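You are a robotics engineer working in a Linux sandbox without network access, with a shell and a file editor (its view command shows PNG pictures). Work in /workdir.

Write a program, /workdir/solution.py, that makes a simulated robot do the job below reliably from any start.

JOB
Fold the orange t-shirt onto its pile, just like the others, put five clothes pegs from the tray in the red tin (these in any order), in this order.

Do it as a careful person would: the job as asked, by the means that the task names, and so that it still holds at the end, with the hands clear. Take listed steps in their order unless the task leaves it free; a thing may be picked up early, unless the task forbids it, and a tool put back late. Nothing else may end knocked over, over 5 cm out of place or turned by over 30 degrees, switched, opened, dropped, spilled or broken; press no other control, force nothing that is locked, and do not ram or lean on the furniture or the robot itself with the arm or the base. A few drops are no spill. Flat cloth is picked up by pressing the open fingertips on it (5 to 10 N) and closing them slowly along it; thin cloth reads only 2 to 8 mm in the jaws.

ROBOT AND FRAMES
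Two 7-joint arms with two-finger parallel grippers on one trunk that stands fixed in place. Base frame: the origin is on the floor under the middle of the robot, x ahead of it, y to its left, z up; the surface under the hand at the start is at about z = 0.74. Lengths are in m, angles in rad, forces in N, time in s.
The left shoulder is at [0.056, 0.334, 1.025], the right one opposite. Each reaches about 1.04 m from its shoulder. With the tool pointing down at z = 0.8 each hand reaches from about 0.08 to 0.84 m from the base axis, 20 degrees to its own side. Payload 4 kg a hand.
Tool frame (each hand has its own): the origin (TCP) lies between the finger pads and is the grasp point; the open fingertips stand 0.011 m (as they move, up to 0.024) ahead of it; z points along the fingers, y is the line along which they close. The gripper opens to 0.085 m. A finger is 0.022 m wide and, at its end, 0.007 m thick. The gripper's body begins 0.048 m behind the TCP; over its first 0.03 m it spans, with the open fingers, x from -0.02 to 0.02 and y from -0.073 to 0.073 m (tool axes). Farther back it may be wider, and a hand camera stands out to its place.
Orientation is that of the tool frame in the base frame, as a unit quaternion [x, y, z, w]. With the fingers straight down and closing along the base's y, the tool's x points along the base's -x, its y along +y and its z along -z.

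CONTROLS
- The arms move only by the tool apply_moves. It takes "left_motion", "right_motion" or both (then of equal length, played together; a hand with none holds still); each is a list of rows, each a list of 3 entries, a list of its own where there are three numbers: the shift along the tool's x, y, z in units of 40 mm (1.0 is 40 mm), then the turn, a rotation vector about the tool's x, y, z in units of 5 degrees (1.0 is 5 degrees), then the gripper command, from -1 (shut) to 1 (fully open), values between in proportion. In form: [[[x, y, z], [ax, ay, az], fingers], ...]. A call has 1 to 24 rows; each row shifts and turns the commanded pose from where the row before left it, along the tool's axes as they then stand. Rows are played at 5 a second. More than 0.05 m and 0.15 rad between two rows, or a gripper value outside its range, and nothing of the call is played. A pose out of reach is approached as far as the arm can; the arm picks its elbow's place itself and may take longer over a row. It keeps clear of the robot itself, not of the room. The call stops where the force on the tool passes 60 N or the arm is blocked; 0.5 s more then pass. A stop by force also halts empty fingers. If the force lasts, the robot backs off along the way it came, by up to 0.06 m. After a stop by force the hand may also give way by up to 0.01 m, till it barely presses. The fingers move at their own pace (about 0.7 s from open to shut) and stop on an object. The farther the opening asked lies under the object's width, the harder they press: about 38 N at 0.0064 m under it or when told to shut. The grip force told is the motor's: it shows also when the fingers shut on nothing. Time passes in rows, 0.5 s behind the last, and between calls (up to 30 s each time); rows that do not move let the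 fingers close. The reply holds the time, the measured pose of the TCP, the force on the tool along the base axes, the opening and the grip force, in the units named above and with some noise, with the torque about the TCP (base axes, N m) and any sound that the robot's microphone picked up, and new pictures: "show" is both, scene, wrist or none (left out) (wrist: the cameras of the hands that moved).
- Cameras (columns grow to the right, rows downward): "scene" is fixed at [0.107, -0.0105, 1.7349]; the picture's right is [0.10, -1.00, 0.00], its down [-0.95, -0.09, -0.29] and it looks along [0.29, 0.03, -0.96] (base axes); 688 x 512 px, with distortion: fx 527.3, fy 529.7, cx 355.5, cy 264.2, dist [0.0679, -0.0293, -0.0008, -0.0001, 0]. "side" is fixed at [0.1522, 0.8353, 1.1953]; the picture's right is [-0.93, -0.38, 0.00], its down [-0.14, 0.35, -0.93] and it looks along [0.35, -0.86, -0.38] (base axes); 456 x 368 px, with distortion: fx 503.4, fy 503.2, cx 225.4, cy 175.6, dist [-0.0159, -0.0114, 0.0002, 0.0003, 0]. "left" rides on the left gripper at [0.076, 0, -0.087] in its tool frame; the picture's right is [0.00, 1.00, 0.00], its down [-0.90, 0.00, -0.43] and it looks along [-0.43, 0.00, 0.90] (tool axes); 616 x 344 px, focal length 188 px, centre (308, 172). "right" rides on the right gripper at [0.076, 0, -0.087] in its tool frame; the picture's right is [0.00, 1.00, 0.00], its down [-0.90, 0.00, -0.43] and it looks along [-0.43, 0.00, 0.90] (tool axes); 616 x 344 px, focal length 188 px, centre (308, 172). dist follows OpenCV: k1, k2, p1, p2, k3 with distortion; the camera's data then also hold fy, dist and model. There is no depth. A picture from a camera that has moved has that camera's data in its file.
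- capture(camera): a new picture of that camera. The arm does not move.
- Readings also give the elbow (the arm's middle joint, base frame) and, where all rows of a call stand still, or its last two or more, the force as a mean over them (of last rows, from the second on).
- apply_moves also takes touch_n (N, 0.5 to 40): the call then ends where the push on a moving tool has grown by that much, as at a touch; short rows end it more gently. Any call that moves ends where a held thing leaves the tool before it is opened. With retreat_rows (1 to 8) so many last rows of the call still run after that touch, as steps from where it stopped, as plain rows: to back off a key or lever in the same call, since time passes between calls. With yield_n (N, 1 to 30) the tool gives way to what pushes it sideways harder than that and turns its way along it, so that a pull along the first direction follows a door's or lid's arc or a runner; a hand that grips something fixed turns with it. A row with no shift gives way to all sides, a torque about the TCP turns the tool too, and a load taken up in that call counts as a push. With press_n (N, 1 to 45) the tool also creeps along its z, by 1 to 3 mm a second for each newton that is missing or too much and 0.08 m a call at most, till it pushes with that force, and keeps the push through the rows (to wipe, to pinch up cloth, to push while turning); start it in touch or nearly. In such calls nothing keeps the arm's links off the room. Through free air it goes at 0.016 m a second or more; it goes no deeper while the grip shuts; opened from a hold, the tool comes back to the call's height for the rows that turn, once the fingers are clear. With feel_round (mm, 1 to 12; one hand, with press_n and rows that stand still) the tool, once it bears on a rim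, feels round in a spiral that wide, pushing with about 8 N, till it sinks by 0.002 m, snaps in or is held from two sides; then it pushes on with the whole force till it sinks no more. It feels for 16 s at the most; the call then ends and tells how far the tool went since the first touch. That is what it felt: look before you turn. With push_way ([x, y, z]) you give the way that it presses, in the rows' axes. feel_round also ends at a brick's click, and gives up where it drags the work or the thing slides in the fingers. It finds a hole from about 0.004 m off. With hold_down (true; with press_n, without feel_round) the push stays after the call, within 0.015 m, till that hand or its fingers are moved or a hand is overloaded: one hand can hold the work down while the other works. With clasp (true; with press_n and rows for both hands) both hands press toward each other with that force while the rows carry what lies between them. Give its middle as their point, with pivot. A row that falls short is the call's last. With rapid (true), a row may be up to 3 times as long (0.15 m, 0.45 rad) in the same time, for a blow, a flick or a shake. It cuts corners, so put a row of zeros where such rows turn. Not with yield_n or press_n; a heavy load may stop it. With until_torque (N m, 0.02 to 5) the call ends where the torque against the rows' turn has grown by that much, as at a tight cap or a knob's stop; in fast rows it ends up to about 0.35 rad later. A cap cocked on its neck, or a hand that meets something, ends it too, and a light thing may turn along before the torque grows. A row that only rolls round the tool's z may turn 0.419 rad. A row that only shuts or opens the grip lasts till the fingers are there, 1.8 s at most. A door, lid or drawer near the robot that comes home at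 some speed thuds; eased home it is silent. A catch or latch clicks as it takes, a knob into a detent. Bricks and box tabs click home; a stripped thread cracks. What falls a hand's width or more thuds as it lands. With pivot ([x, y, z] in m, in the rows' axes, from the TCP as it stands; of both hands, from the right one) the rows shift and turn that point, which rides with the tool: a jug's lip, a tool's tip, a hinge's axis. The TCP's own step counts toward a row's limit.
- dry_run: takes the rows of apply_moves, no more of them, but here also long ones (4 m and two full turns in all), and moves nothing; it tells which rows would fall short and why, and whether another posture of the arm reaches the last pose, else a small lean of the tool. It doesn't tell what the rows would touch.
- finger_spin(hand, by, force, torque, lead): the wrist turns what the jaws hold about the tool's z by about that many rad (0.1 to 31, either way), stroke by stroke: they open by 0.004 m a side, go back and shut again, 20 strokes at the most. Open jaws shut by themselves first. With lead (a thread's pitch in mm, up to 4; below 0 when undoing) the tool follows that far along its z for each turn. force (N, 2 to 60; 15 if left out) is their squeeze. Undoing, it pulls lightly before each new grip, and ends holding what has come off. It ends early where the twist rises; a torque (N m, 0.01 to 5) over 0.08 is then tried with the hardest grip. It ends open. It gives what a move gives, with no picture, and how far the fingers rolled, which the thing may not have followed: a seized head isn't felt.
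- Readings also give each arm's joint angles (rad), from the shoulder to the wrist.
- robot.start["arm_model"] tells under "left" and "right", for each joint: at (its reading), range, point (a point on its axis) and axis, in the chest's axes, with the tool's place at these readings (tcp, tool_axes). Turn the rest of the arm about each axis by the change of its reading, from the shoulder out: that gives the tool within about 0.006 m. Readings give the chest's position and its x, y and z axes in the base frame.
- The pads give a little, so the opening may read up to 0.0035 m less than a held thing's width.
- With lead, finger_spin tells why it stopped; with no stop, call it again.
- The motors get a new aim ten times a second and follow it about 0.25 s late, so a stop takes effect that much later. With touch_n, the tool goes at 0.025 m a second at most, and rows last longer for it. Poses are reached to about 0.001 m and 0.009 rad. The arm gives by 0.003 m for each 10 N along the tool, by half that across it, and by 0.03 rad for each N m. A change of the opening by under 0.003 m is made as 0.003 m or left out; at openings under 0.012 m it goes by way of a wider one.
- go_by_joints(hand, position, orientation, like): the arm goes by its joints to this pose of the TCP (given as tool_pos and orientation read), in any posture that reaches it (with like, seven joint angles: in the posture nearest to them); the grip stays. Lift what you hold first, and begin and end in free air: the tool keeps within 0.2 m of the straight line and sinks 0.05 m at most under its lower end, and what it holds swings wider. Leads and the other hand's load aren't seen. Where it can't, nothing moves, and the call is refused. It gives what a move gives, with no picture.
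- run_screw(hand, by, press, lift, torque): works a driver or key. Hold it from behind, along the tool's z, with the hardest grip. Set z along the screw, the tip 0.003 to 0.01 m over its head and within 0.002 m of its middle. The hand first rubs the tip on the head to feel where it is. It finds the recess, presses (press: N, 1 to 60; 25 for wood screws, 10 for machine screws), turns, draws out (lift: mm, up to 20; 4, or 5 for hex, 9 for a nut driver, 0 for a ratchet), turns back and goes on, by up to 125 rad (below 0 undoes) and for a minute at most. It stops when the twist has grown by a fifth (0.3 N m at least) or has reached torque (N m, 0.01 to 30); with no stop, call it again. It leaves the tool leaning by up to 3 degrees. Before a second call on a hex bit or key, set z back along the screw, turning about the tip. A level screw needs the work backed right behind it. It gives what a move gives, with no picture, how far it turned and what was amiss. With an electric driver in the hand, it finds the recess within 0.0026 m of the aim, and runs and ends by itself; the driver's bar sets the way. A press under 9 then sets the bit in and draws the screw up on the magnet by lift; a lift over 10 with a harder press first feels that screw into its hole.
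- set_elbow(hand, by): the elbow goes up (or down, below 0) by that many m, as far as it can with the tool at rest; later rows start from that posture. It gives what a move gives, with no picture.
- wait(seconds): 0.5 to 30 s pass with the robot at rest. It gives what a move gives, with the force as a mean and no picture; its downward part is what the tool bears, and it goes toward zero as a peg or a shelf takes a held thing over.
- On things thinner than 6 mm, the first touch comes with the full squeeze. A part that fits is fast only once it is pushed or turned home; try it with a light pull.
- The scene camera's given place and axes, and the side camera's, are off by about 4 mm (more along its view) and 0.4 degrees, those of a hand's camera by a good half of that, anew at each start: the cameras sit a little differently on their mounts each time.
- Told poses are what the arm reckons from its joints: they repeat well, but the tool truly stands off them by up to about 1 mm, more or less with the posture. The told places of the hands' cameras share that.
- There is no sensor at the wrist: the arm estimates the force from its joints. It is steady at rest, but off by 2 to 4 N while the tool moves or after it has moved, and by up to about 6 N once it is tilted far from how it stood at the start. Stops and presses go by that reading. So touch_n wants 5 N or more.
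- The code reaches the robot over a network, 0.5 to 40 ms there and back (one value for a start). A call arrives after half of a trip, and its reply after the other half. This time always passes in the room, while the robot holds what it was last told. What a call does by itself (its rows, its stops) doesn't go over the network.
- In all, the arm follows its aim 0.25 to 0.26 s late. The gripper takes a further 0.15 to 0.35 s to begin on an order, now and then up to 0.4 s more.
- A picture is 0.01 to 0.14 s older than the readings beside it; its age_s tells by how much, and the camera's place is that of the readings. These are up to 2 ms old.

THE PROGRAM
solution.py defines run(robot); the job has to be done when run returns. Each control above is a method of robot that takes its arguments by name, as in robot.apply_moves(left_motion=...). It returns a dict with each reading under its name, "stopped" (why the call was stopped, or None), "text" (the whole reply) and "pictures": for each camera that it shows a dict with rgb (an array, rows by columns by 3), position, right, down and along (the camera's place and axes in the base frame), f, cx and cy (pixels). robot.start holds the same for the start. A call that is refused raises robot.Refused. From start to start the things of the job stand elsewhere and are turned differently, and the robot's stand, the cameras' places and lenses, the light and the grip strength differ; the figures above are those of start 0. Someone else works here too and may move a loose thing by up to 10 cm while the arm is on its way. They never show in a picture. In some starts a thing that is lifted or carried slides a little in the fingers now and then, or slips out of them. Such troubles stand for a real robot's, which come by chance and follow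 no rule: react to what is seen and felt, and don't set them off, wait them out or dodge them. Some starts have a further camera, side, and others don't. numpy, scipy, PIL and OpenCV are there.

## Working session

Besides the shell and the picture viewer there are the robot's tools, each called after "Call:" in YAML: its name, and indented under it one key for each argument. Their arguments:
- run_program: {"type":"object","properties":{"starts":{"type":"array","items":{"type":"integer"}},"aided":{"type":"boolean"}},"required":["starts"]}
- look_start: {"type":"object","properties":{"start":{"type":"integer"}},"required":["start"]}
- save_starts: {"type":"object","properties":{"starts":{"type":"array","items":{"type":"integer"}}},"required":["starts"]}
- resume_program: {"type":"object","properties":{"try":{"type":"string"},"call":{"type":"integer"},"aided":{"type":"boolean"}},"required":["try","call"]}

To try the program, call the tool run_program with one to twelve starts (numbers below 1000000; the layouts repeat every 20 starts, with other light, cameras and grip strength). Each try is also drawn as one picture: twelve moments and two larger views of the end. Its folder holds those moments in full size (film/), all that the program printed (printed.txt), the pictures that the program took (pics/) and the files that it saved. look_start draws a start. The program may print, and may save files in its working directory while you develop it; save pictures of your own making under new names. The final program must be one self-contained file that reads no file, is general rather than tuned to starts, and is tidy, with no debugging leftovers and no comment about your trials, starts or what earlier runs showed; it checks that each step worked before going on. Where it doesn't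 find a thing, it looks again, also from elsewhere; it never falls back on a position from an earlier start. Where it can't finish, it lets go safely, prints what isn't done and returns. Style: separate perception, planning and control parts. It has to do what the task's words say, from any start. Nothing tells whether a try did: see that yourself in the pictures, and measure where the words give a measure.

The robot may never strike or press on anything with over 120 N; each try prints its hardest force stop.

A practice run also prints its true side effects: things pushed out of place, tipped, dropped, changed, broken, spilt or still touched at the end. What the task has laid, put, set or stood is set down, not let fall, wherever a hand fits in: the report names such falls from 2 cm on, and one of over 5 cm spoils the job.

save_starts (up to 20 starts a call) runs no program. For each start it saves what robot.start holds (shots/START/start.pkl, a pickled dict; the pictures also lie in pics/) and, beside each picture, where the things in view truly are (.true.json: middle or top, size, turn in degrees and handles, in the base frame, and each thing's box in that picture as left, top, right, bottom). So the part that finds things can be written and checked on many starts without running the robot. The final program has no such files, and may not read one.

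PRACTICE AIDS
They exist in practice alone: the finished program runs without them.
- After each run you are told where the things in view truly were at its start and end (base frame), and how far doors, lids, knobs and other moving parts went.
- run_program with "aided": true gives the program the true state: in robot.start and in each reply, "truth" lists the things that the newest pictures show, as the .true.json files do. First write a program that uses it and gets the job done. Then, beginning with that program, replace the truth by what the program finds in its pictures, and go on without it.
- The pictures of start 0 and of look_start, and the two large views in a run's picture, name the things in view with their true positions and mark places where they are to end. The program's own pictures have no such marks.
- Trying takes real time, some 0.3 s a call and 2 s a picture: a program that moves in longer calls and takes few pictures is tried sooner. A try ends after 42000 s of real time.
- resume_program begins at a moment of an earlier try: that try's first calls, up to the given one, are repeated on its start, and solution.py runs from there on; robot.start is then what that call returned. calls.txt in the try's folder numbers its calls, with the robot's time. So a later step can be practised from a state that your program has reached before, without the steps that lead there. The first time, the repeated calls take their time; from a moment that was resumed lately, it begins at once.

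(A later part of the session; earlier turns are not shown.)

```bash
cd /workdir && cat src/a_head.py src/b_see.py
```

```text
"""Fold the orange t-shirt onto its pile, then put the five clothes pegs from the tray in the red tin."""
from dataclasses import dataclass, replace

import cv2
import numpy as np
from scipy import ndimage
from scipy.spatial.transform import Rotation

HANDS = ('left', 'right')
UP = np.array([0., 0., 1.])
TABLE = 0.74        # height of the work surface
WIDE = 0.085        # widest opening of a gripper
TIP = 0.024         # the shut fingertips, ahead of the TCP
LAYER = 0.0035      # what one ply of loose cloth adds to a stack


class Failed(Exception):
    """A step could not be completed."""


# ======================================================================== geometry

def heading(deg):
    return np.array([np.cos(np.radians(deg)), np.sin(np.radians(deg)), 0.])


def azimuth(v):
    return np.degrees(np.arctan2(v[1], v[0]))


def wrap(deg, period=360.):
    return (deg + period / 2) % period - period / 2


def turn(axis, deg):
    return Rotation.from_rotvec(np.radians(deg) * np.asarray(axis) / np.linalg.norm(axis)).as_matrix()


def raised(point, z):
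    return np.array([point[0], point[1], z])


def tool_axes(facing, lean=0., toward=None):
    """Fingers down, camera on the side `facing`; then the fingers lean to `toward` (or to `facing`)."""
    x = heading(facing)
    upright = np.column_stack([x, np.cross(x, UP), -UP])
    return turn(np.cross(heading(facing if toward is None else toward), UP), lean) @ upright


@dataclass
class Frame:
    """A frame on the table: u runs along `yaw`, v to the left of it."""
    origin: np.ndarray
    yaw: float

    def at(self, u, v, z=TABLE):
        return raised(self.origin + u * heading(self.yaw) + v * heading(self.yaw + 90), z)

    def local(self, points):
        offset = np.asarray(points)[..., :2] - self.origin[:2]
        return offset @ heading(self.yaw)[:2], offset @ heading(self.yaw + 90)[:2]


# ======================================================================== perception

def project(picture, points):
    """Pixel coordinates of base-frame points in a hand camera's picture."""
    ray = points - np.asarray(picture['position'])
    depth = np.maximum(ray @ picture['along'], 1e-6)
    return (picture['f'] * (ray @ picture['right']) / depth + picture['cx'] - .5,
            picture['f'] * (ray @ picture['down']) / depth + picture['cy'] - .5)


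def colours(picture):
    """Hue (degrees, -180 to 180), saturation, value and warmth (red against blue) of each pixel."""
    rgb = cv2.GaussianBlur(picture['rgb'].astype(np.float32) / 255, (0, 0), .6)
    hue, saturation, value = cv2.split(cv2.cvtColor(rgb, cv2.COLOR_RGB2HSV))
    return wrap(hue), saturation, value, (rgb[..., 0] - rgb[..., 2]) / (rgb[..., 0] + rgb[..., 2] + .02)


def grown(mask, pixels):
    return ndimage.binary_dilation(mask, iterations=pixels)


def own_gripper(picture):
    """The part of a hand camera's picture that its own open gripper covers."""
    half = np.array([(0, .63), (.46, .63), (.44, .48), (.3, .32), (.3, .09), (.51, .07), (.74, .34),
                     (.95, .39), (1.7, .8), (1.7, 1), (0, 1)])
    mask = np.zeros(picture['rgb'].shape[:2], np.uint8)
    for side in (1, -1):
        corners = half * (side, 1) * picture['f'] + (picture['cx'], picture['cy'])
        cv2.fillPoly(mask, [corners.astype(np.int32)], 1)
    return mask > 0


def orange_pixels(picture):
    hue, saturation, value, warmth = colours(picture)
    core = ndimage.binary_opening((hue > 11) & (hue < 34) & (saturation > .48) & (value > .3))
    return grown(core, 2) & (warmth > .2) & (hue > 7)


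class TopView:
    """The orange cloth on a level plane, merged from pictures."""
    STEP = .002
    X = np.arange(.05, 1.25, STEP)
    Y = np.arange(-1.15, .55, STEP)

    def __init__(self, pictures, z):
        self.grid = np.stack(np.broadcast_arrays(self.X[:, None], self.Y[None, :], z), axis=-1)
        votes, weights = 0., 0.
        for picture in pictures:
            column, row = (a.astype(np.float32) for a in project(picture, self.grid))
            orange = orange_pixels(picture)
            hidden = own_gripper(picture) & ~orange
            ray = self.grid - np.asarray(picture['position'])
            weight = cv2.remap((~hidden).astype(np.float32), column, row, cv2.INTER_LINEAR) > .99
            weight = weight * (ray[..., 2] / np.sum(ray ** 2, axis=-1)) ** 4
            votes = votes + weight * cv2.remap(orange.astype(np.float32), column, row, cv2.INTER_LINEAR)
            weights = weights + weight
        self.seen = weights > 0
        self.cloth = ndimage.binary_fill_holes(votes > .5 * weights)

    def pieces(self):
        """The outline of each piece of cloth, largest first; pieces that barely touch are told apart."""
        cores, count = ndimage.label(ndimage.distance_transform_edt(self.cloth) * self.STEP > .05)
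        distance, nearest = ndimage.distance_transform_edt(cores == 0, return_indices=True)
        labels = cores[tuple(nearest)] * (self.cloth & (distance * self.STEP < .1))
        pieces = []
        for k in range(1, count + 1):
            parts, _ = ndimage.label(ndimage.binary_opening(labels == k, iterations=2))
            mask = parts == parts[cores == k][0]
            cells = max(cv2.findContours(mask.astype(np.uint8), cv2.RETR_EXTERNAL, cv2.CHAIN_APPROX_NONE)[0], key=len)
            border = cells[:, 0, 1], cells[:, 0, 0]
            pieces.append(Outline(self.grid[border], mask.sum() * self.STEP ** 2, grown(~self.seen, 3)[border].mean()))
        return sorted(pieces, key=lambda piece: -piece.area)


class Outline:
    """The border of a piece of cloth, in a frame at its middle that is square to its straight edges."""

    def __init__(self, border, area, hidden):
        self.border, self.area, self.hidden = border, area, hidden
        chords = np.roll(border, -20, axis=0) - np.roll(border, 20, axis=0)
        slopes = np.degrees(np.arctan2(chords[:, 1], chords[:, 0]))
        yaw = max(np.arange(-45., 45.), key=lambda a: np.exp(-(wrap(slopes - a, 90) / 4) ** 2).sum())
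        off = wrap(slopes - yaw, 90)
        self.square_to(yaw + off[np.abs(off) < 7].mean())

    def square_to(self, yaw):
        rough = Frame(self.border.mean(0), yaw)
        u, v = rough.local(self.border)
        self.frame = Frame(rough.at((u.min() + u.max()) / 2, (v.min() + v.max()) / 2), yaw)
        self.length, self.width = np.ptp(u), np.ptp(v)
        self.u, self.v = self.frame.local(self.border)

    def side(self, sign, u, reach=.01):
        """The v of the left (+1) or right (-1) edge at u."""
        return sign * np.max(sign * self.v[np.abs(self.u - u) < reach], initial=0.)

    def end(self, sign, v, reach=.01):
        """The u of the far (+1) or near (-1) edge at v."""
        return sign * np.max(sign * self.u[np.abs(self.v - v) < reach], initial=0.)

    def flank(self, sign, first=-.4, last=.4):
        """The typical v of the left (+1) or right (-1) edge, between two fractions of the length."""
        return np.median([self.side(sign, f * self.length) for f in np.linspace(first, last, 15)])

    def extreme(self, deg):
        """The (u, v) of the outermost point in the direction deg of the own frame."""
        outermost = np.argsort(self.u * heading(deg)[0] + self.v * heading(deg)[1])[-3:]
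        return self.u[outermost].mean(), self.v[outermost].mean()
```

```bash
cd /workdir && cat src/c_plan.py
```

```text
# ======================================================================== planning

class Arm:
    """One arm's kinematics: what it reaches, and in which posture."""
    HAND = .3335                # wrist to fingertips
    NEAR, FAR = .29, .715       # comfortable distances from shoulder to wrist
    SPAN = .96                  # how far out from the shoulder the fingers still work on the table

    def __init__(self, start, hand):
        model, chest = start['arm_model'][hand], np.array(start['chest position'])
        self.angles, self.limits = np.array(model['at']), np.array(model['range'])
        self.points, self.tcp = np.array(model['point']) + chest, np.array(model['tcp']) + chest
        self.axes = np.array(model['axis']) / np.linalg.norm(model['axis'], axis=1, keepdims=True)
        self.tool = Rotation.from_matrix(np.array(model['tool_axes']).T).as_matrix()
        self.shoulder = raised(self.points[0], self.points[1, 2])

    def forward(self, angles):
        rotation, shift, points, axes = np.eye(3), np.zeros(3), [], []
        for point, axis, change in zip(self.points, self.axes, angles - self.angles):
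            points.append(rotation @ point + shift)
            axes.append(rotation @ axis)
            step = Rotation.from_rotvec(axis * change).as_matrix()
            rotation, shift = rotation @ step, shift + rotation @ (point - step @ point)
        return rotation @ self.tcp + shift, rotation @ self.tool, np.array(points), np.array(axes)

    def posture(self, position, tool):
        """Joint angles for a pose of the TCP, with the elbow up and the wrist untwisted."""
        angles = np.array([0, .3, 0, 1.5, 0, 1.2, 0])
        for _ in range(60):
            at, now, points, axes = self.forward(angles)
            error = np.r_[position - at, .3 * Rotation.from_matrix(tool @ now.T).as_rotvec()]
            jacobian = np.vstack([np.cross(axes, at - points).T, .3 * axes.T])
            step = jacobian.T @ np.linalg.solve(jacobian @ jacobian.T + 1e-3 * np.eye(6), error)
            angles = np.clip(angles + step * min(1, .3 / (np.abs(step).max() + 1e-9)), *self.limits.T)
        return angles

    def radius(self, point):
        return np.linalg.norm((point - self.shoulder)[:2])

    def bearing(self, point):
        return azimuth(point - self.shoulder)

    def reaches(self, tip, tool):
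        return self.NEAR <= np.linalg.norm(tip - self.HAND * tool[:, 2] - self.shoulder) <= self.FAR

    def leaning(self, tip, facing, wish=0., toward=None):
        """Tool axes that reach the tip, with the lean nearest to the wish."""
        for lean in sorted(np.arange(-30., 56.), key=lambda a: abs(a - wish)):
            if self.reaches(tip, tool_axes(facing, lean, toward)):
                return tool_axes(facing, lean, toward)
        raise Failed('%s is out of reach' % np.round(tip, 2))

    def reaching(self, tip, facing, wish=0., toward=None):
        """The same, leaning in the plane of the arm."""
        return self.leaning(tip, facing, wish, self.bearing(tip) if toward is None else toward)


@dataclass
class Way:
    """A waypoint of the fingertips; what is left out stays as it is."""
    tip: np.ndarray = None
    tool: np.ndarray = None
    opening: float = None

    def backed(self, distance):
        return replace(self, tip=self.tip - distance * self.tool[:, 2])


def clearance(tool, opening):
    """How far the point TIP lies over the lowest edge of the fingers."""
    return tool[2, 2] * .013 * (opening / WIDE) ** 2.3 + .011 * abs(tool[2, 0])


@dataclass
class Pinch:
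    """One finger pins the cloth at `anchor`; the other starts off its edge and sweeps the edge up to it."""
    anchor: np.ndarray
    outward: float      # azimuth from the pinning finger to the sweeping one
    tool: np.ndarray
    opening: float
    plies: int

    def way(self, opening, height=0.):
        """The hand at this opening, with its fingertips that far over the squeezed cloth."""
        rise = clearance(self.tool, opening) + .001 * self.plies + height
        return Way(self.anchor + heading(self.outward) * opening / 2 + UP * rise, self.tool, opening)


@dataclass
class Carry:
    """For each hand: where it takes the cloth, its way, and the stroke that smooths the pinch out."""
    pinches: dict
    ways: dict
    strokes: dict


def arch(start, end, height, steps=8):
    """Points on half an ellipse."""
    return [start + (end - start) * (1 - np.cos(a)) / 2 + UP * height * np.sin(a)
            for a in np.linspace(0, np.pi, steps + 1)[1:]]


BITE = .035     # how far in from its edge flat cloth is pinned
P = dict(hem_yaw=0, hem_stroke=.07, back=.06, plough=.023, lift=.035, press=5, skew=0, up=.052)


def plan_side_fold(arms, shirt, sign, edge):
    """Fold the left (+1) or right (-1) side in, so that the folded edge comes to lie at v = edge."""
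    frame, fold = shirt.frame, Carry({}, {}, {})
    hem_v = shirt.flank(sign, -.42, -.3) - sign * .015
    hem = frame.at(shirt.end(-1, hem_v - sign * .02, .02) + BITE, hem_v)
    cuff = frame.at(*shirt.extreme(sign * 80)) - heading(frame.yaw + sign * 92) * (BITE + .006)
    near_hand, far_hand = HANDS if arms['right'].radius(cuff) < Arm.SPAN else HANDS[::-1]
    own_side = 1 if near_hand == 'left' else -1
    for hand, anchor, facing, lean, outward, slack, plies, stroke, twist in (
            (near_hand, hem, -90 * own_side, 0 if sign == own_side else 45, 180, .024, 4, P['hem_stroke'], P['hem_yaw']),
            (far_hand, cuff, sign * 20, 0, sign * 110, .012, 6 - 2 * sign, .05, 0)):
        arm, facing = arms[hand], frame.yaw + facing
        fold.pinches[hand] = Pinch(anchor, frame.yaw + outward, arm.leaning(anchor, facing, lean), .05, 2)
        u, v = frame.local(anchor)
        line = edge + sign * slack
        tips = arch(anchor + UP * .005, frame.at(u, 2 * line - v, TABLE + plies * LAYER + .006), .6 * abs(v - line))
        tips.append(frame.at(u, 2 * line - v - sign * stroke, TABLE + plies * LAYER))
        ways = [Way(tip, arm.reaching(tip, facing + sign * twist * min(1, (k + 1) / 8), lean, facing if lean else None))
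                for k, tip in enumerate(tips)]
        fold.ways[hand], fold.strokes[hand] = ways[:-1], ways[-1:]
    return fold


def shoulder_points(strip):
    """Where the strip is pinned for the cross fold: just below its two shoulders."""
    u = strip.length / 2 - P['up']
    return {hand: strip.frame.at(u, strip.side(sign, u - .01, .015) - sign * BITE) for hand, sign in zip(HANDS, (1, -1))}


def plan_cross_fold(arms, strip, length):
    """Lift the collar end, which draws the hem away from the table's edge, and lay it over onto the hem."""
    frame, fold = strip.frame, Carry({}, {}, {})
    height, drawn, bend, curl = .24, .11, .015, .1
    edge = strip.length / 2 + drawn - length - bend
    for (hand, anchor), sign, skew in zip(shoulder_points(strip).items(), (1, -1), (-15, 0)):
        arm, facing = arms[hand], frame.yaw + skew
        fold.pinches[hand] = Pinch(anchor, facing + sign * 90, arm.leaning(anchor, facing), .05, 4)
        u, v = frame.local(anchor)
        landing = edge - length + curl + strip.length / 2 - u
        tips = [frame.at(u, v, TABLE + .02), frame.at(u, v, TABLE + height / 2), frame.at(u, v, TABLE + height)]
        tips += [frame.at(edge + (landing - edge) * np.sin(a), v, TABLE + .036 + (height - .026) * np.cos(a))
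                 for a in np.linspace(0, np.pi / 2, 7)]
        fold.ways[hand] = [Way(tip, arm.leaning(tip, facing)) for tip in tips]
        low = TABLE + P['plough']
        tips = [frame.at(landing, v, low + .06), frame.at(landing + P['back'], v, low + .04)] if P['back'] else []
        tips += [frame.at(landing + P['back'], v, low), frame.at(edge - length - .02, v, low)]
        fold.strokes[hand] = [Way(tip, arm.leaning(tip, facing), .05) for tip in tips]
    return fold


def plan_shove(arm, start, goal, facing):
    """Slide and turn cloth under the open fingers, from one frame to another; it turns well within reach."""
    turn_by = goal.yaw - start.yaw
    middle = goal.origin if abs(turn_by) < 30 else start.origin + (min(goal.origin[0], .74) - start.origin[0], 0, 0)
    ways = []
    for f in np.linspace(0, 1, 13):
        ways.append((start.origin + (middle - start.origin) * np.sin(f * np.pi / 2), facing + turn_by * f))
    ways += [(middle + (goal.origin - middle) * f, facing + turn_by) for f in (.5, 1)]
    tools = [arm.leaning(point, yaw) for point, yaw in ways]
    return [Way(point + UP * (clearance(tool, WIDE) + .008), tool, WIDE) for (point, _), tool in zip(ways, tools)]


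class Transfer:
    """The packet is drawn onto the pile by its near right corner, over the pile's far left corner."""
    BITE, OPENING, INSET = .04, .062, .028
    HELD = .015         # how much of the bite stays between the jaws and the fold
    TRAIL = .26         # from the held corner to the point that the packet swings about

    @staticmethod
    def staging(pile, length, width, farthest):
        """Where the packet waits beside the pile."""
        u = min(pile.length / 2 - .02, farthest - length - pile.frame.origin[0])
        return Frame(pile.frame.at(u + length / 2, pile.width / 2 + .025 + width / 2), pile.frame.yaw)

    @classmethod
    def heading_after(cls, points, direction):
        """The direction in which a trailing thing points after being drawn along these points."""
            lag = np.radians(wrap(direction - azimuth(b - a)))
            direction = azimuth(b - a) + np.degrees(2 * np.arctan(np.tan(lag / 2) * np.exp(-np.linalg.norm((b - a)[:2]) / cls.TRAIL)))
        return direction

    @classmethod
    def plan(cls, arm, packet, pile, pile_top):
        frame, middle = packet.frame, (packet.flank(1) + packet.flank(-1)) / 2
        v = packet.side(-1, .05 - packet.length / 2) + cls.INSET
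        u = packet.end(-1, v)
        pinch = Pinch(frame.at(u + cls.BITE, v), frame.yaw + 180, arm.leaning(frame.at(u, v), frame.yaw - 90), cls.OPENING, 8)
        goal = pile.frame.at(u + cls.HELD, v - middle)
        diagonal = azimuth((u + cls.HELD, v - middle))
        way_in = heading(pile.frame.yaw + diagonal + P['skew'])

        def path(swerve):
            aside = np.cross(UP, way_in) * swerve
            return [pinch.anchor, goal - .36 * way_in + aside, goal - .18 * way_in + aside * .6, goal - .07 * way_in + aside * .25, goal]

        swerve = min(np.linspace(-.06, .06, 61), key=lambda s: abs(wrap(
            cls.heading_after(path(s), frame.yaw + diagonal + P['skew']) - azimuth(way_in))))
        points, ways = path(swerve), []
        for k, lift in enumerate((P['lift'], P['lift'], P['lift'], P['lift'], .016)):
            yaw = cls.heading_after(points[:k + 1], frame.yaw + diagonal + P['skew']) - diagonal - P['skew']
            tip = raised(points[k], pile_top + lift)
            ways.append(Way(tip, arm.reaching(tip, yaw - 90)))
        ways[0].tip = ways[0].tip + (points[1] - points[0]) * .25
        stroke = Way(ways[-1].tip - heading(pile.frame.yaw) * .03 + UP * .006, opening=.05)
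        return Carry({'right': pinch}, {'right': ways}, {'right': [stroke]})


def plan_view(arm, point, height, facing=0., slant=0.):
    """The hand's camera at this height over a point, looking down or slanting toward `facing`."""
    camera = raised(point, height)
    for lean in sorted(np.arange(-20., 60.), key=lambda a: abs(a - 25 - slant)):
        tool = tool_axes(facing, lean)
        tip = camera - tool @ (.076, 0, -.087 - TIP)
        if arm.reaches(tip, tool):
            return Way(tip, tool, WIDE)
    raise Failed('no view of %s' % np.round(point, 2))
```

```bash
cd /workdir && cat src/d_ctl.py src/e_job.py dev/hooks.py dev/v8.py dev/build.sh
```

```text
# ======================================================================== control

class Hands:
    """Moves the two hands along waypoints and takes their pictures."""
    ROW = .2    # seconds

    def __init__(self, robot):
        self.robot, self.state = robot, robot.start
        self.arms = {hand: Arm(robot.start, hand) for hand in HANDS}
        self.opening = {hand: WIDE for hand in HANDS}

    def tool(self, hand):
        return Rotation.from_quat(self.state[hand + '_orientation']).as_matrix()

    def tip(self, hand):
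        return np.array(self.state[hand + '_tool_pos']) + TIP * self.tool(hand)[:, 2]

    def width(self, hand):
        return self.state[hand + '_width']

    def picture(self, hand):
        return self.robot.capture(camera=hand)['pictures'][hand]

    def _rows(self, hand, path):
        position, tool, rows = np.array(self.state[hand + '_tool_pos']), self.tool(hand), []
        for way in path:
            target = way.tip - TIP * way.tool[:, 2]
            rows.append([(tool.T @ (target - position) / .04).tolist(),
                         (Rotation.from_matrix(tool.T @ way.tool).as_rotvec(degrees=True) / 5).tolist(),
                         float(np.clip(2 * way.opening / WIDE - 1, -1, 1))])
            position, tool = target, way.tool
        return rows

    def _sample(self, ways, speed, spin=.6):
        """Cut waypoints into rows; the hands pass their waypoints together."""
        now = {hand: Way(self.tip(hand), self.tool(hand), self.opening[hand]) for hand in ways}
        paths = {hand: [] for hand in ways}
        for stage in zip(*ways.values()):
            goals = {hand: replace(now[hand], **{k: v for k, v in vars(way).items() if v is not None})
                     for hand, way in zip(ways, stage)}
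            turns = {hand: Rotation.from_matrix(now[hand].tool.T @ goals[hand].tool).as_rotvec() for hand in ways}
            seconds = max(max(np.linalg.norm(goals[hand].tip - now[hand].tip) / speed,
                              np.linalg.norm(turns[hand]) / spin) for hand in ways)
            for f in np.linspace(0, 1, max(1, int(np.ceil(seconds / self.ROW - .1))) + 1)[1:]:
                for hand in ways:
                    paths[hand].append(Way(now[hand].tip * (1 - f) + goals[hand].tip * f,
                                           now[hand].tool @ Rotation.from_rotvec(turns[hand] * f).as_matrix(),
                                           goals[hand].opening))
            now = goals
        return paths

    def move(self, ways, speed=.2, **options):
        """Play each hand's waypoints; returns why the motion was stopped, or None."""
        paths = self._sample(ways, speed)
        count = len(next(iter(paths.values())))
        for part in np.array_split(np.arange(count), -(-count // 24)):
            rows = {hand + '_motion': self._rows(hand, [path[i] for i in part]) for hand, path in paths.items()}
            self.state = self.robot.apply_moves(**rows, **options)
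            self.opening.update({hand: path[part[-1]].opening for hand, path in paths.items()})
            if self.state['stopped']:
                return self.state['stopped']
        return None

    def untwist(self, hand, way):
        """Go to a pose in free air by the joints, into the arm's natural posture."""
        position = way.tip - TIP * way.tool[:, 2]
        self.state = self.robot.go_by_joints(hand=hand, position=position.tolist(),
                                             orientation=Rotation.from_matrix(way.tool).as_quat().tolist(),
                                             like=self.arms[hand].posture(position, way.tool).tolist())

    def pushing_down(self, hands, force):
        """The options of a move during which these hands press on the table."""
        down = -sum(self.tool(hand)[2] for hand in hands)
        return dict(press_n=force, push_way=(down / np.linalg.norm(down)).tolist())

    def pinch(self, pinches):
        """Press the open fingers on the cloth and close them along it."""
        self.move({hand: [p.way(p.opening, .03).backed(.08), p.way(p.opening, .03), p.way(p.opening, .003)]
                   for hand, p in pinches.items()})
        steps = int(max(p.opening for p in pinches.values()) / .0055)
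        shares = [1, 1, 1, *np.linspace(1, 0, steps + 1)[1:], 0]
        self.move({hand: [p.way(p.opening * share, .003) for share in shares] for hand, p in pinches.items()},
                  **self.pushing_down(pinches, 7))

    def lift_off(self, hands):
        self.move({hand: [Way(self.tip(hand) + UP * .03, self.tool(hand)).backed(back) for back in (.01, .08)]
                   for hand in hands})

    def let_go(self, strokes, opening=.035):
        """Open the fingers, stroke the pinched cloth flat and lift off."""
        self.move({hand: [Way(opening=opening), Way(), Way(), Way(), *ways] for hand, ways in strokes.items()}, speed=.15)
        self.lift_off(strokes)

    def shove(self, hand, ways, force):
        """Press the fingers on the cloth and take it along."""
        first = ways[0]
        self.move({hand: [replace(first, tip=first.tip + UP * .05).backed(.06), replace(first, tip=first.tip + UP * .04), first]})
        self.move({hand: [Way()] * 4}, **self.pushing_down([hand], force))
        sunk = self.tip(hand) - first.tip
        self.move({hand: [replace(way, tip=way.tip + sunk * UP) for way in ways[1:]]}, speed=.12, **self.pushing_down([hand], force))
        self.lift_off([hand])

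# ======================================================================== the job

class ShirtJob:
    PARK = Way(np.array([.42, .22, 1.05]), tool_axes(-30, 10), WIDE)

    def __init__(self, hands):
        self.hands, self.arms = hands, hands.arms
        self.pile = self.pile_top = None

    def view(self, point, height, slant=0.):
        way = plan_view(self.arms['right'], point, height, slant=slant)
        self.hands.move({'left': [self.PARK], 'right': [way]})
        return self.hands.picture('right')

    def look(self, point, size, z):
        """The outline of the cloth that lies about a point; more views are taken till all of it is seen."""
        pictures, piece = [], None
        for ahead, aside in ((.2, 0), (-.28, .2), (-.28, -.2), (0, -.4), (0, .4)):
            pictures.append(self.view(point + np.array([ahead * size, aside * size, 0]), z + .2 + .52 * size))
            piece = min(TopView(pictures, z).pieces(), default=None,
                        key=lambda p: np.linalg.norm((p.frame.origin - point)[:2]))
            if piece and piece.hidden < .03 and len(pictures) > 2:
                break
        if piece is None:
            raise Failed('no cloth is to be seen near %s' % np.round(point, 2))
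        return piece

    def survey(self):
        hands = self.hands
        hands.untwist('left', self.PARK)
        hands.untwist('right', plan_view(self.arms['right'], (.55, -.42), 1.3, slant=-10))
        pictures = [hands.picture('right'), self.view((.72, -.25), 1.27)]
        shirt, pile = TopView(pictures, TABLE + 2 * LAYER).pieces()[:2]
        middle = pile.frame.origin
        hands.move({'right': [Way(raised(middle, TABLE + .12), tool_axes(-20), .04)]})
        hands.move({'right': [Way(raised(middle, TABLE + .06))]})
        hands.move({'right': [Way(raised(middle, TABLE))]}, speed=.05, touch_n=5)
        self.pile_top = hands.tip('right')[2] + .002
        hands.move({'right': [Way(raised(middle, self.pile_top + .1))]})
        self.pile = self.look(middle, .36, self.pile_top - .008)
        return self.look(shirt.frame.origin, .7, TABLE + LAYER)

    def carry(self, plan, speed=.17):
        self.hands.pinch(plan.pinches)
        self.hands.move(plan.ways, speed=speed)
        self.hands.let_go(plan.strokes)

    def draw_nearer(self, strip, distance):
        start = strip.frame.at(.06 - strip.length / 2, 0)
        press = Pinch(start, 0, self.arms['left'].leaning(start, -90, 15), 0., 2).way(0, .003)
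        self.hands.shove('left', [press, replace(press, tip=press.tip - heading(strip.frame.yaw) * distance)], 6)

    def run(self):
        shirt = self.survey()
        hem = shirt.frame.at(-shirt.length / 2, 0)
        width, length = self.pile.flank(1) - self.pile.flank(-1), self.pile.length
        self.carry(plan_side_fold(self.arms, shirt, 1, width / 2))
        span = shirt.width
        shirt = self.look(shirt.frame.origin, .7, TABLE + 2 * LAYER)
        edge = (span / 2 - shirt.width / 2 - width / 2 + shirt.flank(1) - width) / 2
        self.carry(plan_side_fold(self.arms, shirt, -1, edge))
        strip = self.look(shirt.frame.at(0, edge + width / 2), .7, TABLE + 2 * LAYER)
        excess = self.arms['left'].radius(shoulder_points(strip)['left']) - .945
        if excess > 0:
            self.draw_nearer(strip, excess * 1.1 + .005)
            strip = self.look(strip.frame.origin, .7, TABLE + 2 * LAYER)
        self.carry(plan_cross_fold(self.arms, strip, length))
        packet = self.look(strip.frame.at(-.1, 0), .36, TABLE + 4 * LAYER)
        stage = Transfer.staging(self.pile, packet.length, packet.width, hem[0] + .73)
        start = Frame(packet.frame.origin, packet.frame.yaw + 180)
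        self.hands.move({'right': [Way(raised(start.origin, TABLE + .2), tool_axes(facing)) for facing in (60, 155)]})
        self.hands.shove('right', plan_shove(self.arms['right'], start, stage, 155), P['press'])
        packet = self.look(stage.origin, .36, TABLE + 4 * LAYER)
        self.carry(Transfer.plan(self.arms['right'], packet, self.pile, self.pile_top), .12)
        self.look(self.pile.frame.origin, .36, self.pile_top + 2 * LAYER)


def run(robot):
    ShirtJob(Hands(robot)).run()


# ---- development hooks
import time, pickle
_LOG = open('log.txt', 'w'); _T0 = time.time(); _N = [0]
def log(*a): print(*a, file=_LOG, flush=True)
def _wrap(cls, name, after):
    f = getattr(cls, name)
    def g(s, *a, **k):
        r = f(s, *a, **k); after(s, r, *a, **k); return r
    setattr(cls, name, g)
def _note(s, tag, hands, goal=None):
    r = s.state
    log('%-12s t=%.1f real=%.0f' % (tag, r['t'], time.time() - _T0), *[
        '| %s %s%s F=%s w=%.4f g=%.0f' % (h[0], s.tip(h).round(3).tolist(), goal[h] if goal else '', r[h + '_ft_force'], r[h + '_width'], r[h + '_gripper_force']) for h in hands])
    for l in r['text'].split('\n'):
        if ':' not in l[:22] and 'joints allow' not in l or 'sound' in l: log('     !', l[:260])
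def _moved(s, r, ways, *a, **k):
    import sys; goal = {}
    for h, w in ways.items():
        t = [x.tip for x in w if x.tip is not None]; e = np.linalg.norm(t[-1] - s.tip(h)) if t else 0
        goal[h] = ' MISS %.3f q=%s' % (e, s.state.get(h + '_joint angles')) if e > .012 and not k.get('touch_n') else ''
    _note(s, sys._getframe(2).f_code.co_name, list(ways), goal)
_wrap(Hands, 'move', _moved)
_wrap(Hands, 'untwist', lambda s, r, h, w: _note(s, 'untwist', [h]))
def _save(name, pics):
    pickle.dump(pics, open('snap_%02d_%s.pkl' % (_N[0], name), 'wb')); _N[0] += 1
def _pic(s, hand):
    r = s.robot.capture(camera=hand); _save('look', {hand: r['pictures'][hand]})
    for t in r.get('truth', []):
        if t['name'] == 'orange t-shirt': log('   truth', t['own_corners'], t['neck'], t['top_z'], t['lies_open'])
        if 'folded' in t['name'] and t['centre'][2] > .76: log('   truth pile', t['centre'], t['yaw'])
    return r['pictures'][hand]
Hands.picture = _pic
def snap(s, name, cams=('scene', 'side', 'left', 'right')):
    _save(name, {c: s.robot.capture(camera=c)['pictures'][c] for c in cams if c in s.robot.start['pictures']})
def _show(o): return 'mid %s yaw %.1f %.3f x %.3f flanks %.3f %.3f area %.4f hidden %.2f' % (o.frame.origin[:2].round(3), o.frame.yaw, o.length, o.width, o.flank(1), o.flank(-1), o.area, o.hidden)
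_wrap(ShirtJob, 'look', lambda s, o, *a: log('LOOK', _show(o)))
_wrap(ShirtJob, 'survey', lambda s, o: log('SHIRT', _show(o), 'pile top %.4f' % s.pile_top))
def _truth(r):
    for t in r.get('truth', []):
        if t['name'] == 'orange t-shirt': log('   truth', t['own_corners'], t['neck'], t['top_z'], t['lies_open'])
def snap(s, name, cams=('scene', 'side', 'left', 'right')):
    rs = {c: s.robot.capture(camera=c) for c in cams if c in s.robot.start['pictures']}
    if rs: _save(name, {c: r["pictures"][c] for c, r in rs.items()}); _truth(list(rs.values())[-1])
_wrap(Hands, 'pinch', lambda s, r, *a, **k: snap(s, 'pinch'))
_let_go = Hands.let_go
def _lg(s, *a, **k):
    snap(s, 'down'); return _let_go(s, *a, **k)
Hands.let_go = _lg
_wrap(Hands, 'lift_off', lambda s, r, *a, **k: snap(s, 'off', ('scene', 'side')))

VAR = {0: dict(hem_yaw=0, hem_stroke=.07, back=.06, plough=.023, lift=.035, press=5),
       3: dict(hem_yaw=90, hem_stroke=.03, back=0, plough=.02, lift=.05, press=3),
       6: dict(hem_yaw=0, hem_stroke=.07, back=0, plough=.026, lift=.035, press=8),
       8: dict(hem_yaw=90, hem_stroke=.0, back=.06, plough=.028, lift=.05, press=5),
       17: dict(hem_yaw=60, hem_stroke=.06, back=.06, plough=.018, lift=.027, press=4),
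       19: dict(hem_yaw=0, hem_stroke=.0, back=0, plough=.015, lift=.07, press=6)}
KEY = {0: 0.3552, 3: 0.2008, 6: 0.3758, 8: 0.5146, 17: 0.2521, 19: 0.2874}
_run = run
def run(robot):
    n = min(KEY, key=lambda k: abs(KEY[k] - robot.start['left_tool_pos'][1])); P.update(VAR[n]); log('variant', n, P)
    _run(robot)
#!/bin/bash
# build.sh [extra dev files...]: concatenates the sources (and hooks) into solution.py
cd /workdir; cat src/[a-z]_*.py "$@" > solution.py; python3 -m py_compile solution.py
```

Call:
run_program:
  starts: [0,3,6,8,17,19]
  aided: true

```text
start 0: the program ran to its end; ended at 174 s after 121 calls; force stops 0; side effects: none; picture: runs/008_start0/film.png
truly, at the start (base frame, m): orange t-shirt middle [0.6, -0.2, 0.742], its own corners (two of the hem, then the upper outer ends) [[0.233, -0.449, 0.742], [0.233, 0.049, 0.742], [0.782, 0.162, 0.741], [0.783, -0.562, 0.741]], the middle of its top edge [0.913, -0.2, 0.742], 100% lying open; clothes peg middle [0.431, 0.167, 0.752], turned -70.0 degrees; peg tin top [0.295, 0.132, 0.744], turned -82.0 degrees; clothes peg middle [0.545, 0.201, 0.752], turned -68.0 degrees; clothes peg middle [0.584, 0.213, 0.752], turned -76.0 degrees; clothes peg middle [0.469, 0.178, 0.752], turned -77.0 degrees; clothes peg middle [0.507, 0.19, 0.752], turned -71.0 degrees; tray middle [0.507, 0.19, 0.748], turned -73.0 degrees; red tin middle [0.295, 0.132, 0.762], turned -82.0 degrees
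truly, at the end (base frame, m): orange t-shirt middle [0.464, -0.651, 0.793], its own corners (two of the hem, then the upper outer ends) [[0.627, -0.607, 0.799], [0.615, -0.676, 0.799], [0.477, -0.623, 0.784], [0.498, -0.625, 0.784]], the middle of its top edge [0.475, -0.684, 0.809], 27% lying open; clothes peg middle [0.431, 0.167, 0.752], turned -70.0 degrees; peg tin top [0.295, 0.132, 0.744], turned -82.0 degrees; clothes peg middle [0.545, 0.201, 0.752], turned -68.0 degrees; clothes peg middle [0.584, 0.213, 0.752], turned -76.0 degrees; clothes peg middle [0.469, 0.178, 0.752], turned -77.0 degrees; clothes peg middle [0.507, 0.19, 0.752], turned -71.0 degrees; folded orange t-shirt middle [0.473, -0.662, 0.769], turned -87.0 degrees; folded orange t-shirt middle [0.467, -0.668, 0.75], turned -89.0 degrees; tray middle [0.507, 0.19, 0.748], turned -73.0 degrees; red tin middle [0.295, 0.132, 0.762], turned -82.0 degrees

start 3: the program ran to its end; ended at 192 s after 133 calls; force stops 0; side effects: none; picture: runs/008_start3/film.png
truly, at the start (base frame, m): orange t-shirt middle [0.65, -0.25, 0.742], its own corners (two of the hem, then the upper outer ends) [[0.283, -0.499, 0.742], [0.283, -0.001, 0.742], [0.832, 0.112, 0.741], [0.833, -0.612, 0.741]], the middle of its top edge [0.963, -0.25, 0.742], 100% lying open; clothes peg middle [0.601, 0.12, 0.752], turned -93.0 degrees; peg tin top [0.347, 0.129, 0.744], turned -86.0 degrees; clothes peg middle [0.562, 0.125, 0.752], turned -96.0 degrees; clothes peg middle [0.522, 0.131, 0.752], turned -102.0 degrees; clothes peg middle [0.483, 0.136, 0.752], turned -95.0 degrees; clothes peg middle [0.641, 0.115, 0.752], turned -101.0 degrees; tray middle [0.562, 0.125, 0.748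], turned -98.0 degrees; red tin middle [0.347, 0.129, 0.762], turned -86.0 degrees
truly, at the end (base frame, m): orange t-shirt middle [0.537, -0.736, 0.794], its own corners (two of the hem, then the upper outer ends) [[0.44, -0.592, 0.786], [0.566, -0.569, 0.766], [0.544, -0.633, 0.788], [0.514, -0.647, 0.784]], the middle of its top edge [0.59, -0.801, 0.803], 25% lying open; clothes peg middle [0.601, 0.12, 0.752], turned -93.0 degrees; peg tin top [0.347, 0.129, 0.744], turned -86.0 degrees; clothes peg middle [0.562, 0.125, 0.752], turned -96.0 degrees; clothes peg middle [0.522, 0.131, 0.752], turned -102.0 degrees; clothes peg middle [0.483, 0.136, 0.752], turned -95.0 degrees; clothes peg middle [0.641, 0.115, 0.752], turned -101.0 degrees; folded orange t-shirt middle [0.535, -0.753, 0.769], turned -85.0 degrees; red tin middle [0.347, 0.129, 0.762], turned -86.0 degrees; folded orange t-shirt middle [0.531, -0.758, 0.75], turned -88.0 degrees; tray middle [0.562, 0.125, 0.748], turned -98.0 degrees

start 6: the program crashed; ended at 153 s after 102 calls; force stops 0; side effects: site tee is still touched; picture: runs/008_start6/film.png
truly, at the start (base frame, m): orange t-shirt middle [0.7, -0.1, 0.742], its own corners (two of the hem, then the upper outer ends) [[0.333, -0.349, 0.742], [0.333, 0.149, 0.742], [0.882, 0.262, 0.741], [0.883, -0.462, 0.741]], the middle of its top edge [1.013, -0.1, 0.742], 100% lying open; clothes peg middle [0.556, 0.224, 0.752], turned -97.0 degrees; peg tin top [0.387, 0.238, 0.744], turned -99.0 degrees; clothes peg middle [0.596, 0.221, 0.752], turned -91.0 degrees; clothes peg middle [0.516, 0.226, 0.752], turned -90.0 degrees; clothes peg middle [0.676, 0.217, 0.752], turned -96.0 degrees; clothes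 peg middle [0.636, 0.219, 0.752], turned -88.0 degrees; red tin middle [0.387, 0.238, 0.762], turned -99.0 degrees; tray middle [0.596, 0.221, 0.748], turned -93.0 degrees
truly, at the end (base frame, m): orange t-shirt middle [0.683, -0.099, 0.754], its own corners (two of the hem, then the upper outer ends) [[0.609, 0.009, 0.755], [0.675, 0.028, 0.759], [0.654, -0.075, 0.746], [0.651, -0.053, 0.745]], the middle of its top edge [0.714, -0.052, 0.772], 24% lying open; clothes peg middle [0.556, 0.224, 0.752], turned -97.0 degrees; peg tin top [0.387, 0.238, 0.744], turned -99.0 degrees; clothes peg middle [0.596, 0.221, 0.752], turned -91.0 degrees; clothes peg middle [0.516, 0.226, 0.752], turned -90.0 degrees; clothes peg middle [0.676, 0.217, 0.752], turned -96.0 degrees; clothes peg middle [0.636, 0.219, 0.752], turned -88.0 degrees; red tin middle [0.387, 0.238, 0.762], turned -99.0 degrees; tray middle [0.596, 0.221, 0.748], turned -93.0 degrees
Traceback (most recent call last):
  File "solution.py", line 642, in run
    _run(robot)
    ~~~~^^^^^^^
  File "solution.py", line 579, in run
    ShirtJob(Hands(robot)).run()
    ~~~~~~~~~~~~~~~~~~~~~~~~~~^^
  File "solution.py", line 572, in run
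    self.hands.shove('right', plan_shove(self.arms['right'], start, stage, 155), P['press'])
    ~~~~~~~~~~~~~~~~^^^^^^^^^^^^^^^^^^^^^^^^^^^^^^^^^^^^^^^^^^^^^^^^^^^^^^^^^^^^^^^^^^^^^^^^
  File "solution.py", line 498, in shove
    self.move({hand: [replace(way, tip=way.tip + sunk * UP) for way in ways[1:]]}, speed=.12, **self.pushing_down([hand], force))
    ~~~~~~~~~^^^^^^^^^^^^^^^^^^^^^^^^^^^^^^^^^^^^^^^^^^^^^^^^^^^^^^^^^^^^^^^^^^^^^^^^^^^^^^^^^^^^^^^^^^^^^^^^^^^^^^^^^^^^^^^^^^^^
  File "solution.py", line 589, in g
    r = f(s, *a, **k); after(s, r, *a, **k); return r
  File "solution.py", line 456, in move
    self.state = self.robot.apply_moves(**rows, **options)
                 ~~~~~~~~~~~~~~~~~~~~~~^^^^^^^^^^^^^^^^^^^
Refused: row 1 steps farther than a row can; nothing moved

start 8: the program ran to its end; ended at 175 s after 121 calls; force stops 1, the hardest at 60 N; side effects: none; picture: runs/008_start8/film.png
truly, at the start (base frame, m): orange t-shirt middle [0.6, -0.1, 0.742], its own corners (two of the hem, then the upper outer ends) [[0.233, -0.349, 0.742], [0.233, 0.149, 0.742], [0.782, 0.262, 0.741], [0.782, -0.462, 0.741]], the middle of its top edge [0.913, -0.1, 0.742], 100% lying open; clothes peg middle [0.609, 0.31, 0.752], turned -82.0 degrees; peg tin top [0.291, 0.273, 0.744], turned -106.0 degrees; clothes peg middle [0.492, 0.288, 0.752], turned -83.0 degrees; clothes peg middle [0.57, 0.303, 0.752], turned -74.0 degrees; clothes peg middle [0.452, 0.28, 0.752], turned -76.0 degrees; clothes peg middle [0.531, 0.295, 0.752], turned -77.0 degrees; tray middle [0.531, 0.295, 0.748], turned -79.0 degrees; red tin middle [0.291, 0.273, 0.762], turned -106.0 degrees
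truly, at the end (base frame, m): orange t-shirt middle [0.677, -0.125, 0.754], its own corners (two of the hem, then the upper outer ends) [[0.69, 0.026, 0.754], [0.812, -0.044, 0.757], [0.674, -0.117, 0.745], [0.657, -0.053, 0.746]], the middle of its top edge [0.766, -0.01, 0.759], 26% lying open; clothes peg middle [0.609, 0.31, 0.752], turned -82.0 degrees; peg tin top [0.291, 0.273, 0.744], turned -106.0 degrees; clothes peg middle [0.492, 0.288, 0.752], turned -83.0 degrees; clothes peg middle [0.57, 0.303, 0.752], turned -74.0 degrees; clothes peg middle [0.452, 0.28, 0.752], turned -76.0 degrees; clothes peg middle [0.531, 0.295, 0.752], turned -77.0 degrees; folded orange t-shirt middle [0.446, -0.543, 0.769], turned -87.0 degrees; folded orange t-shirt middle [0.44, -0.549, 0.75], turned -90.0 degrees; red tin middle [0.291, 0.273, 0.762], turned -106.0 degrees; tray middle [0.531, 0.295, 0.748], turned -79.0 degrees

start 17: the program ran to its end; ended at 191 s after 132 calls; force stops 0; side effects: none; picture: runs/008_start17/film.png
truly, at the start (base frame, m): orange t-shirt middle [0.6, -0.25, 0.742], its own corners (two of the hem, then the upper outer ends) [[0.233, -0.499, 0.742], [0.233, -0.001, 0.742], [0.782, 0.112, 0.741], [0.783, -0.612, 0.741]], the middle of its top edge [0.913, -0.25, 0.742], 100% lying open; clothes peg middle [0.541, 0.12, 0.752], turned -100.0 degrees; peg tin top [0.292, 0.107, 0.744], turned -81.0 degrees; clothes peg middle [0.58, 0.11, 0.752], turned -108.0 degrees; clothes peg middle [0.425, 0.151, 0.752], turned -102.0 degrees; clothes peg middle [0.464, 0.141, 0.752], turned -109.0 degrees; clothes peg middle [0.503, 0.13, 0.752], turned -103.0 degrees; tray middle [0.503, 0.13, 0.748], turned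 -105.0 degrees; red tin middle [0.292, 0.107, 0.762], turned -81.0 degrees
truly, at the end (base frame, m): orange t-shirt middle [0.494, -0.743, 0.793], its own corners (two of the hem, then the upper outer ends) [[0.618, -0.638, 0.8], [0.648, -0.768, 0.801], [0.493, -0.723, 0.793], [0.544, -0.747, 0.784]], the middle of its top edge [0.517, -0.762, 0.809], 26% lying open; clothes peg middle [0.541, 0.12, 0.752], turned -100.0 degrees; peg tin top [0.292, 0.107, 0.744], turned -81.0 degrees; clothes peg middle [0.58, 0.11, 0.752], turned -108.0 degrees; clothes peg middle [0.425, 0.151, 0.752], turned -102.0 degrees; clothes peg middle [0.464, 0.141, 0.752], turned -109.0 degrees; clothes peg middle [0.503, 0.13, 0.752], turned -103.0 degrees; folded orange t-shirt middle [0.503, -0.753, 0.769], turned -83.0 degrees; folded orange t-shirt middle [0.498, -0.76, 0.75], turned -85.0 degrees; tray middle [0.503, 0.13, 0.748], turned -105.0 degrees; red tin middle [0.292, 0.107, 0.762], turned -81.0 degrees

start 19: the program ran to its end; ended at 193 s after 133 calls; force stops 0; side effects: none; picture: runs/008_start19/film.png
truly, at the start (base frame, m): orange t-shirt middle [0.7, -0.2, 0.742], its own corners (two of the hem, then the upper outer ends) [[0.333, -0.449, 0.742], [0.333, 0.049, 0.742], [0.882, 0.162, 0.741], [0.882, -0.562, 0.741]], the middle of its top edge [1.013, -0.2, 0.742], 100% lying open; clothes peg middle [0.589, 0.192, 0.752], turned -102.0 degrees; peg tin top [0.426, 0.162, 0.744], turned -92.0 degrees; clothes peg middle [0.668, 0.181, 0.752], turned -93.0 degrees; clothes peg middle [0.629, 0.187, 0.752], turned -96.0 degrees; clothes peg middle [0.55, 0.198, 0.752], turned -95.0 degrees; clothes peg middle [0.708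, 0.175, 0.752], turned -101.0 degrees; red tin middle [0.426, 0.162, 0.762], turned -92.0 degrees; tray middle [0.629, 0.187, 0.748], turned -98.0 degrees
truly, at the end (base frame, m): orange t-shirt middle [0.52, -0.649, 0.793], its own corners (two of the hem, then the upper outer ends) [[0.659, -0.585, 0.812], [0.637, -0.759, 0.794], [0.565, -0.593, 0.796], [0.575, -0.647, 0.784]], the middle of its top edge [0.532, -0.666, 0.81], 25% lying open; clothes peg middle [0.589, 0.192, 0.752], turned -102.0 degrees; peg tin top [0.426, 0.162, 0.744], turned -92.0 degrees; clothes peg middle [0.668, 0.181, 0.752], turned -93.0 degrees; clothes peg middle [0.629, 0.187, 0.752], turned -96.0 degrees; clothes peg middle [0.55, 0.198, 0.752], turned -95.0 degrees; clothes peg middle [0.708, 0.175, 0.752], turned -101.0 degrees; red tin middle [0.426, 0.162, 0.762], turned -92.0 degrees; folded orange t-shirt middle [0.519, -0.666, 0.769], turned -91.0 degrees; folded orange t-shirt middle [0.514, -0.671, 0.75], turned -94.0 degrees; tray middle [0.629, 0.187, 0.748], turned -98.0 degrees
```

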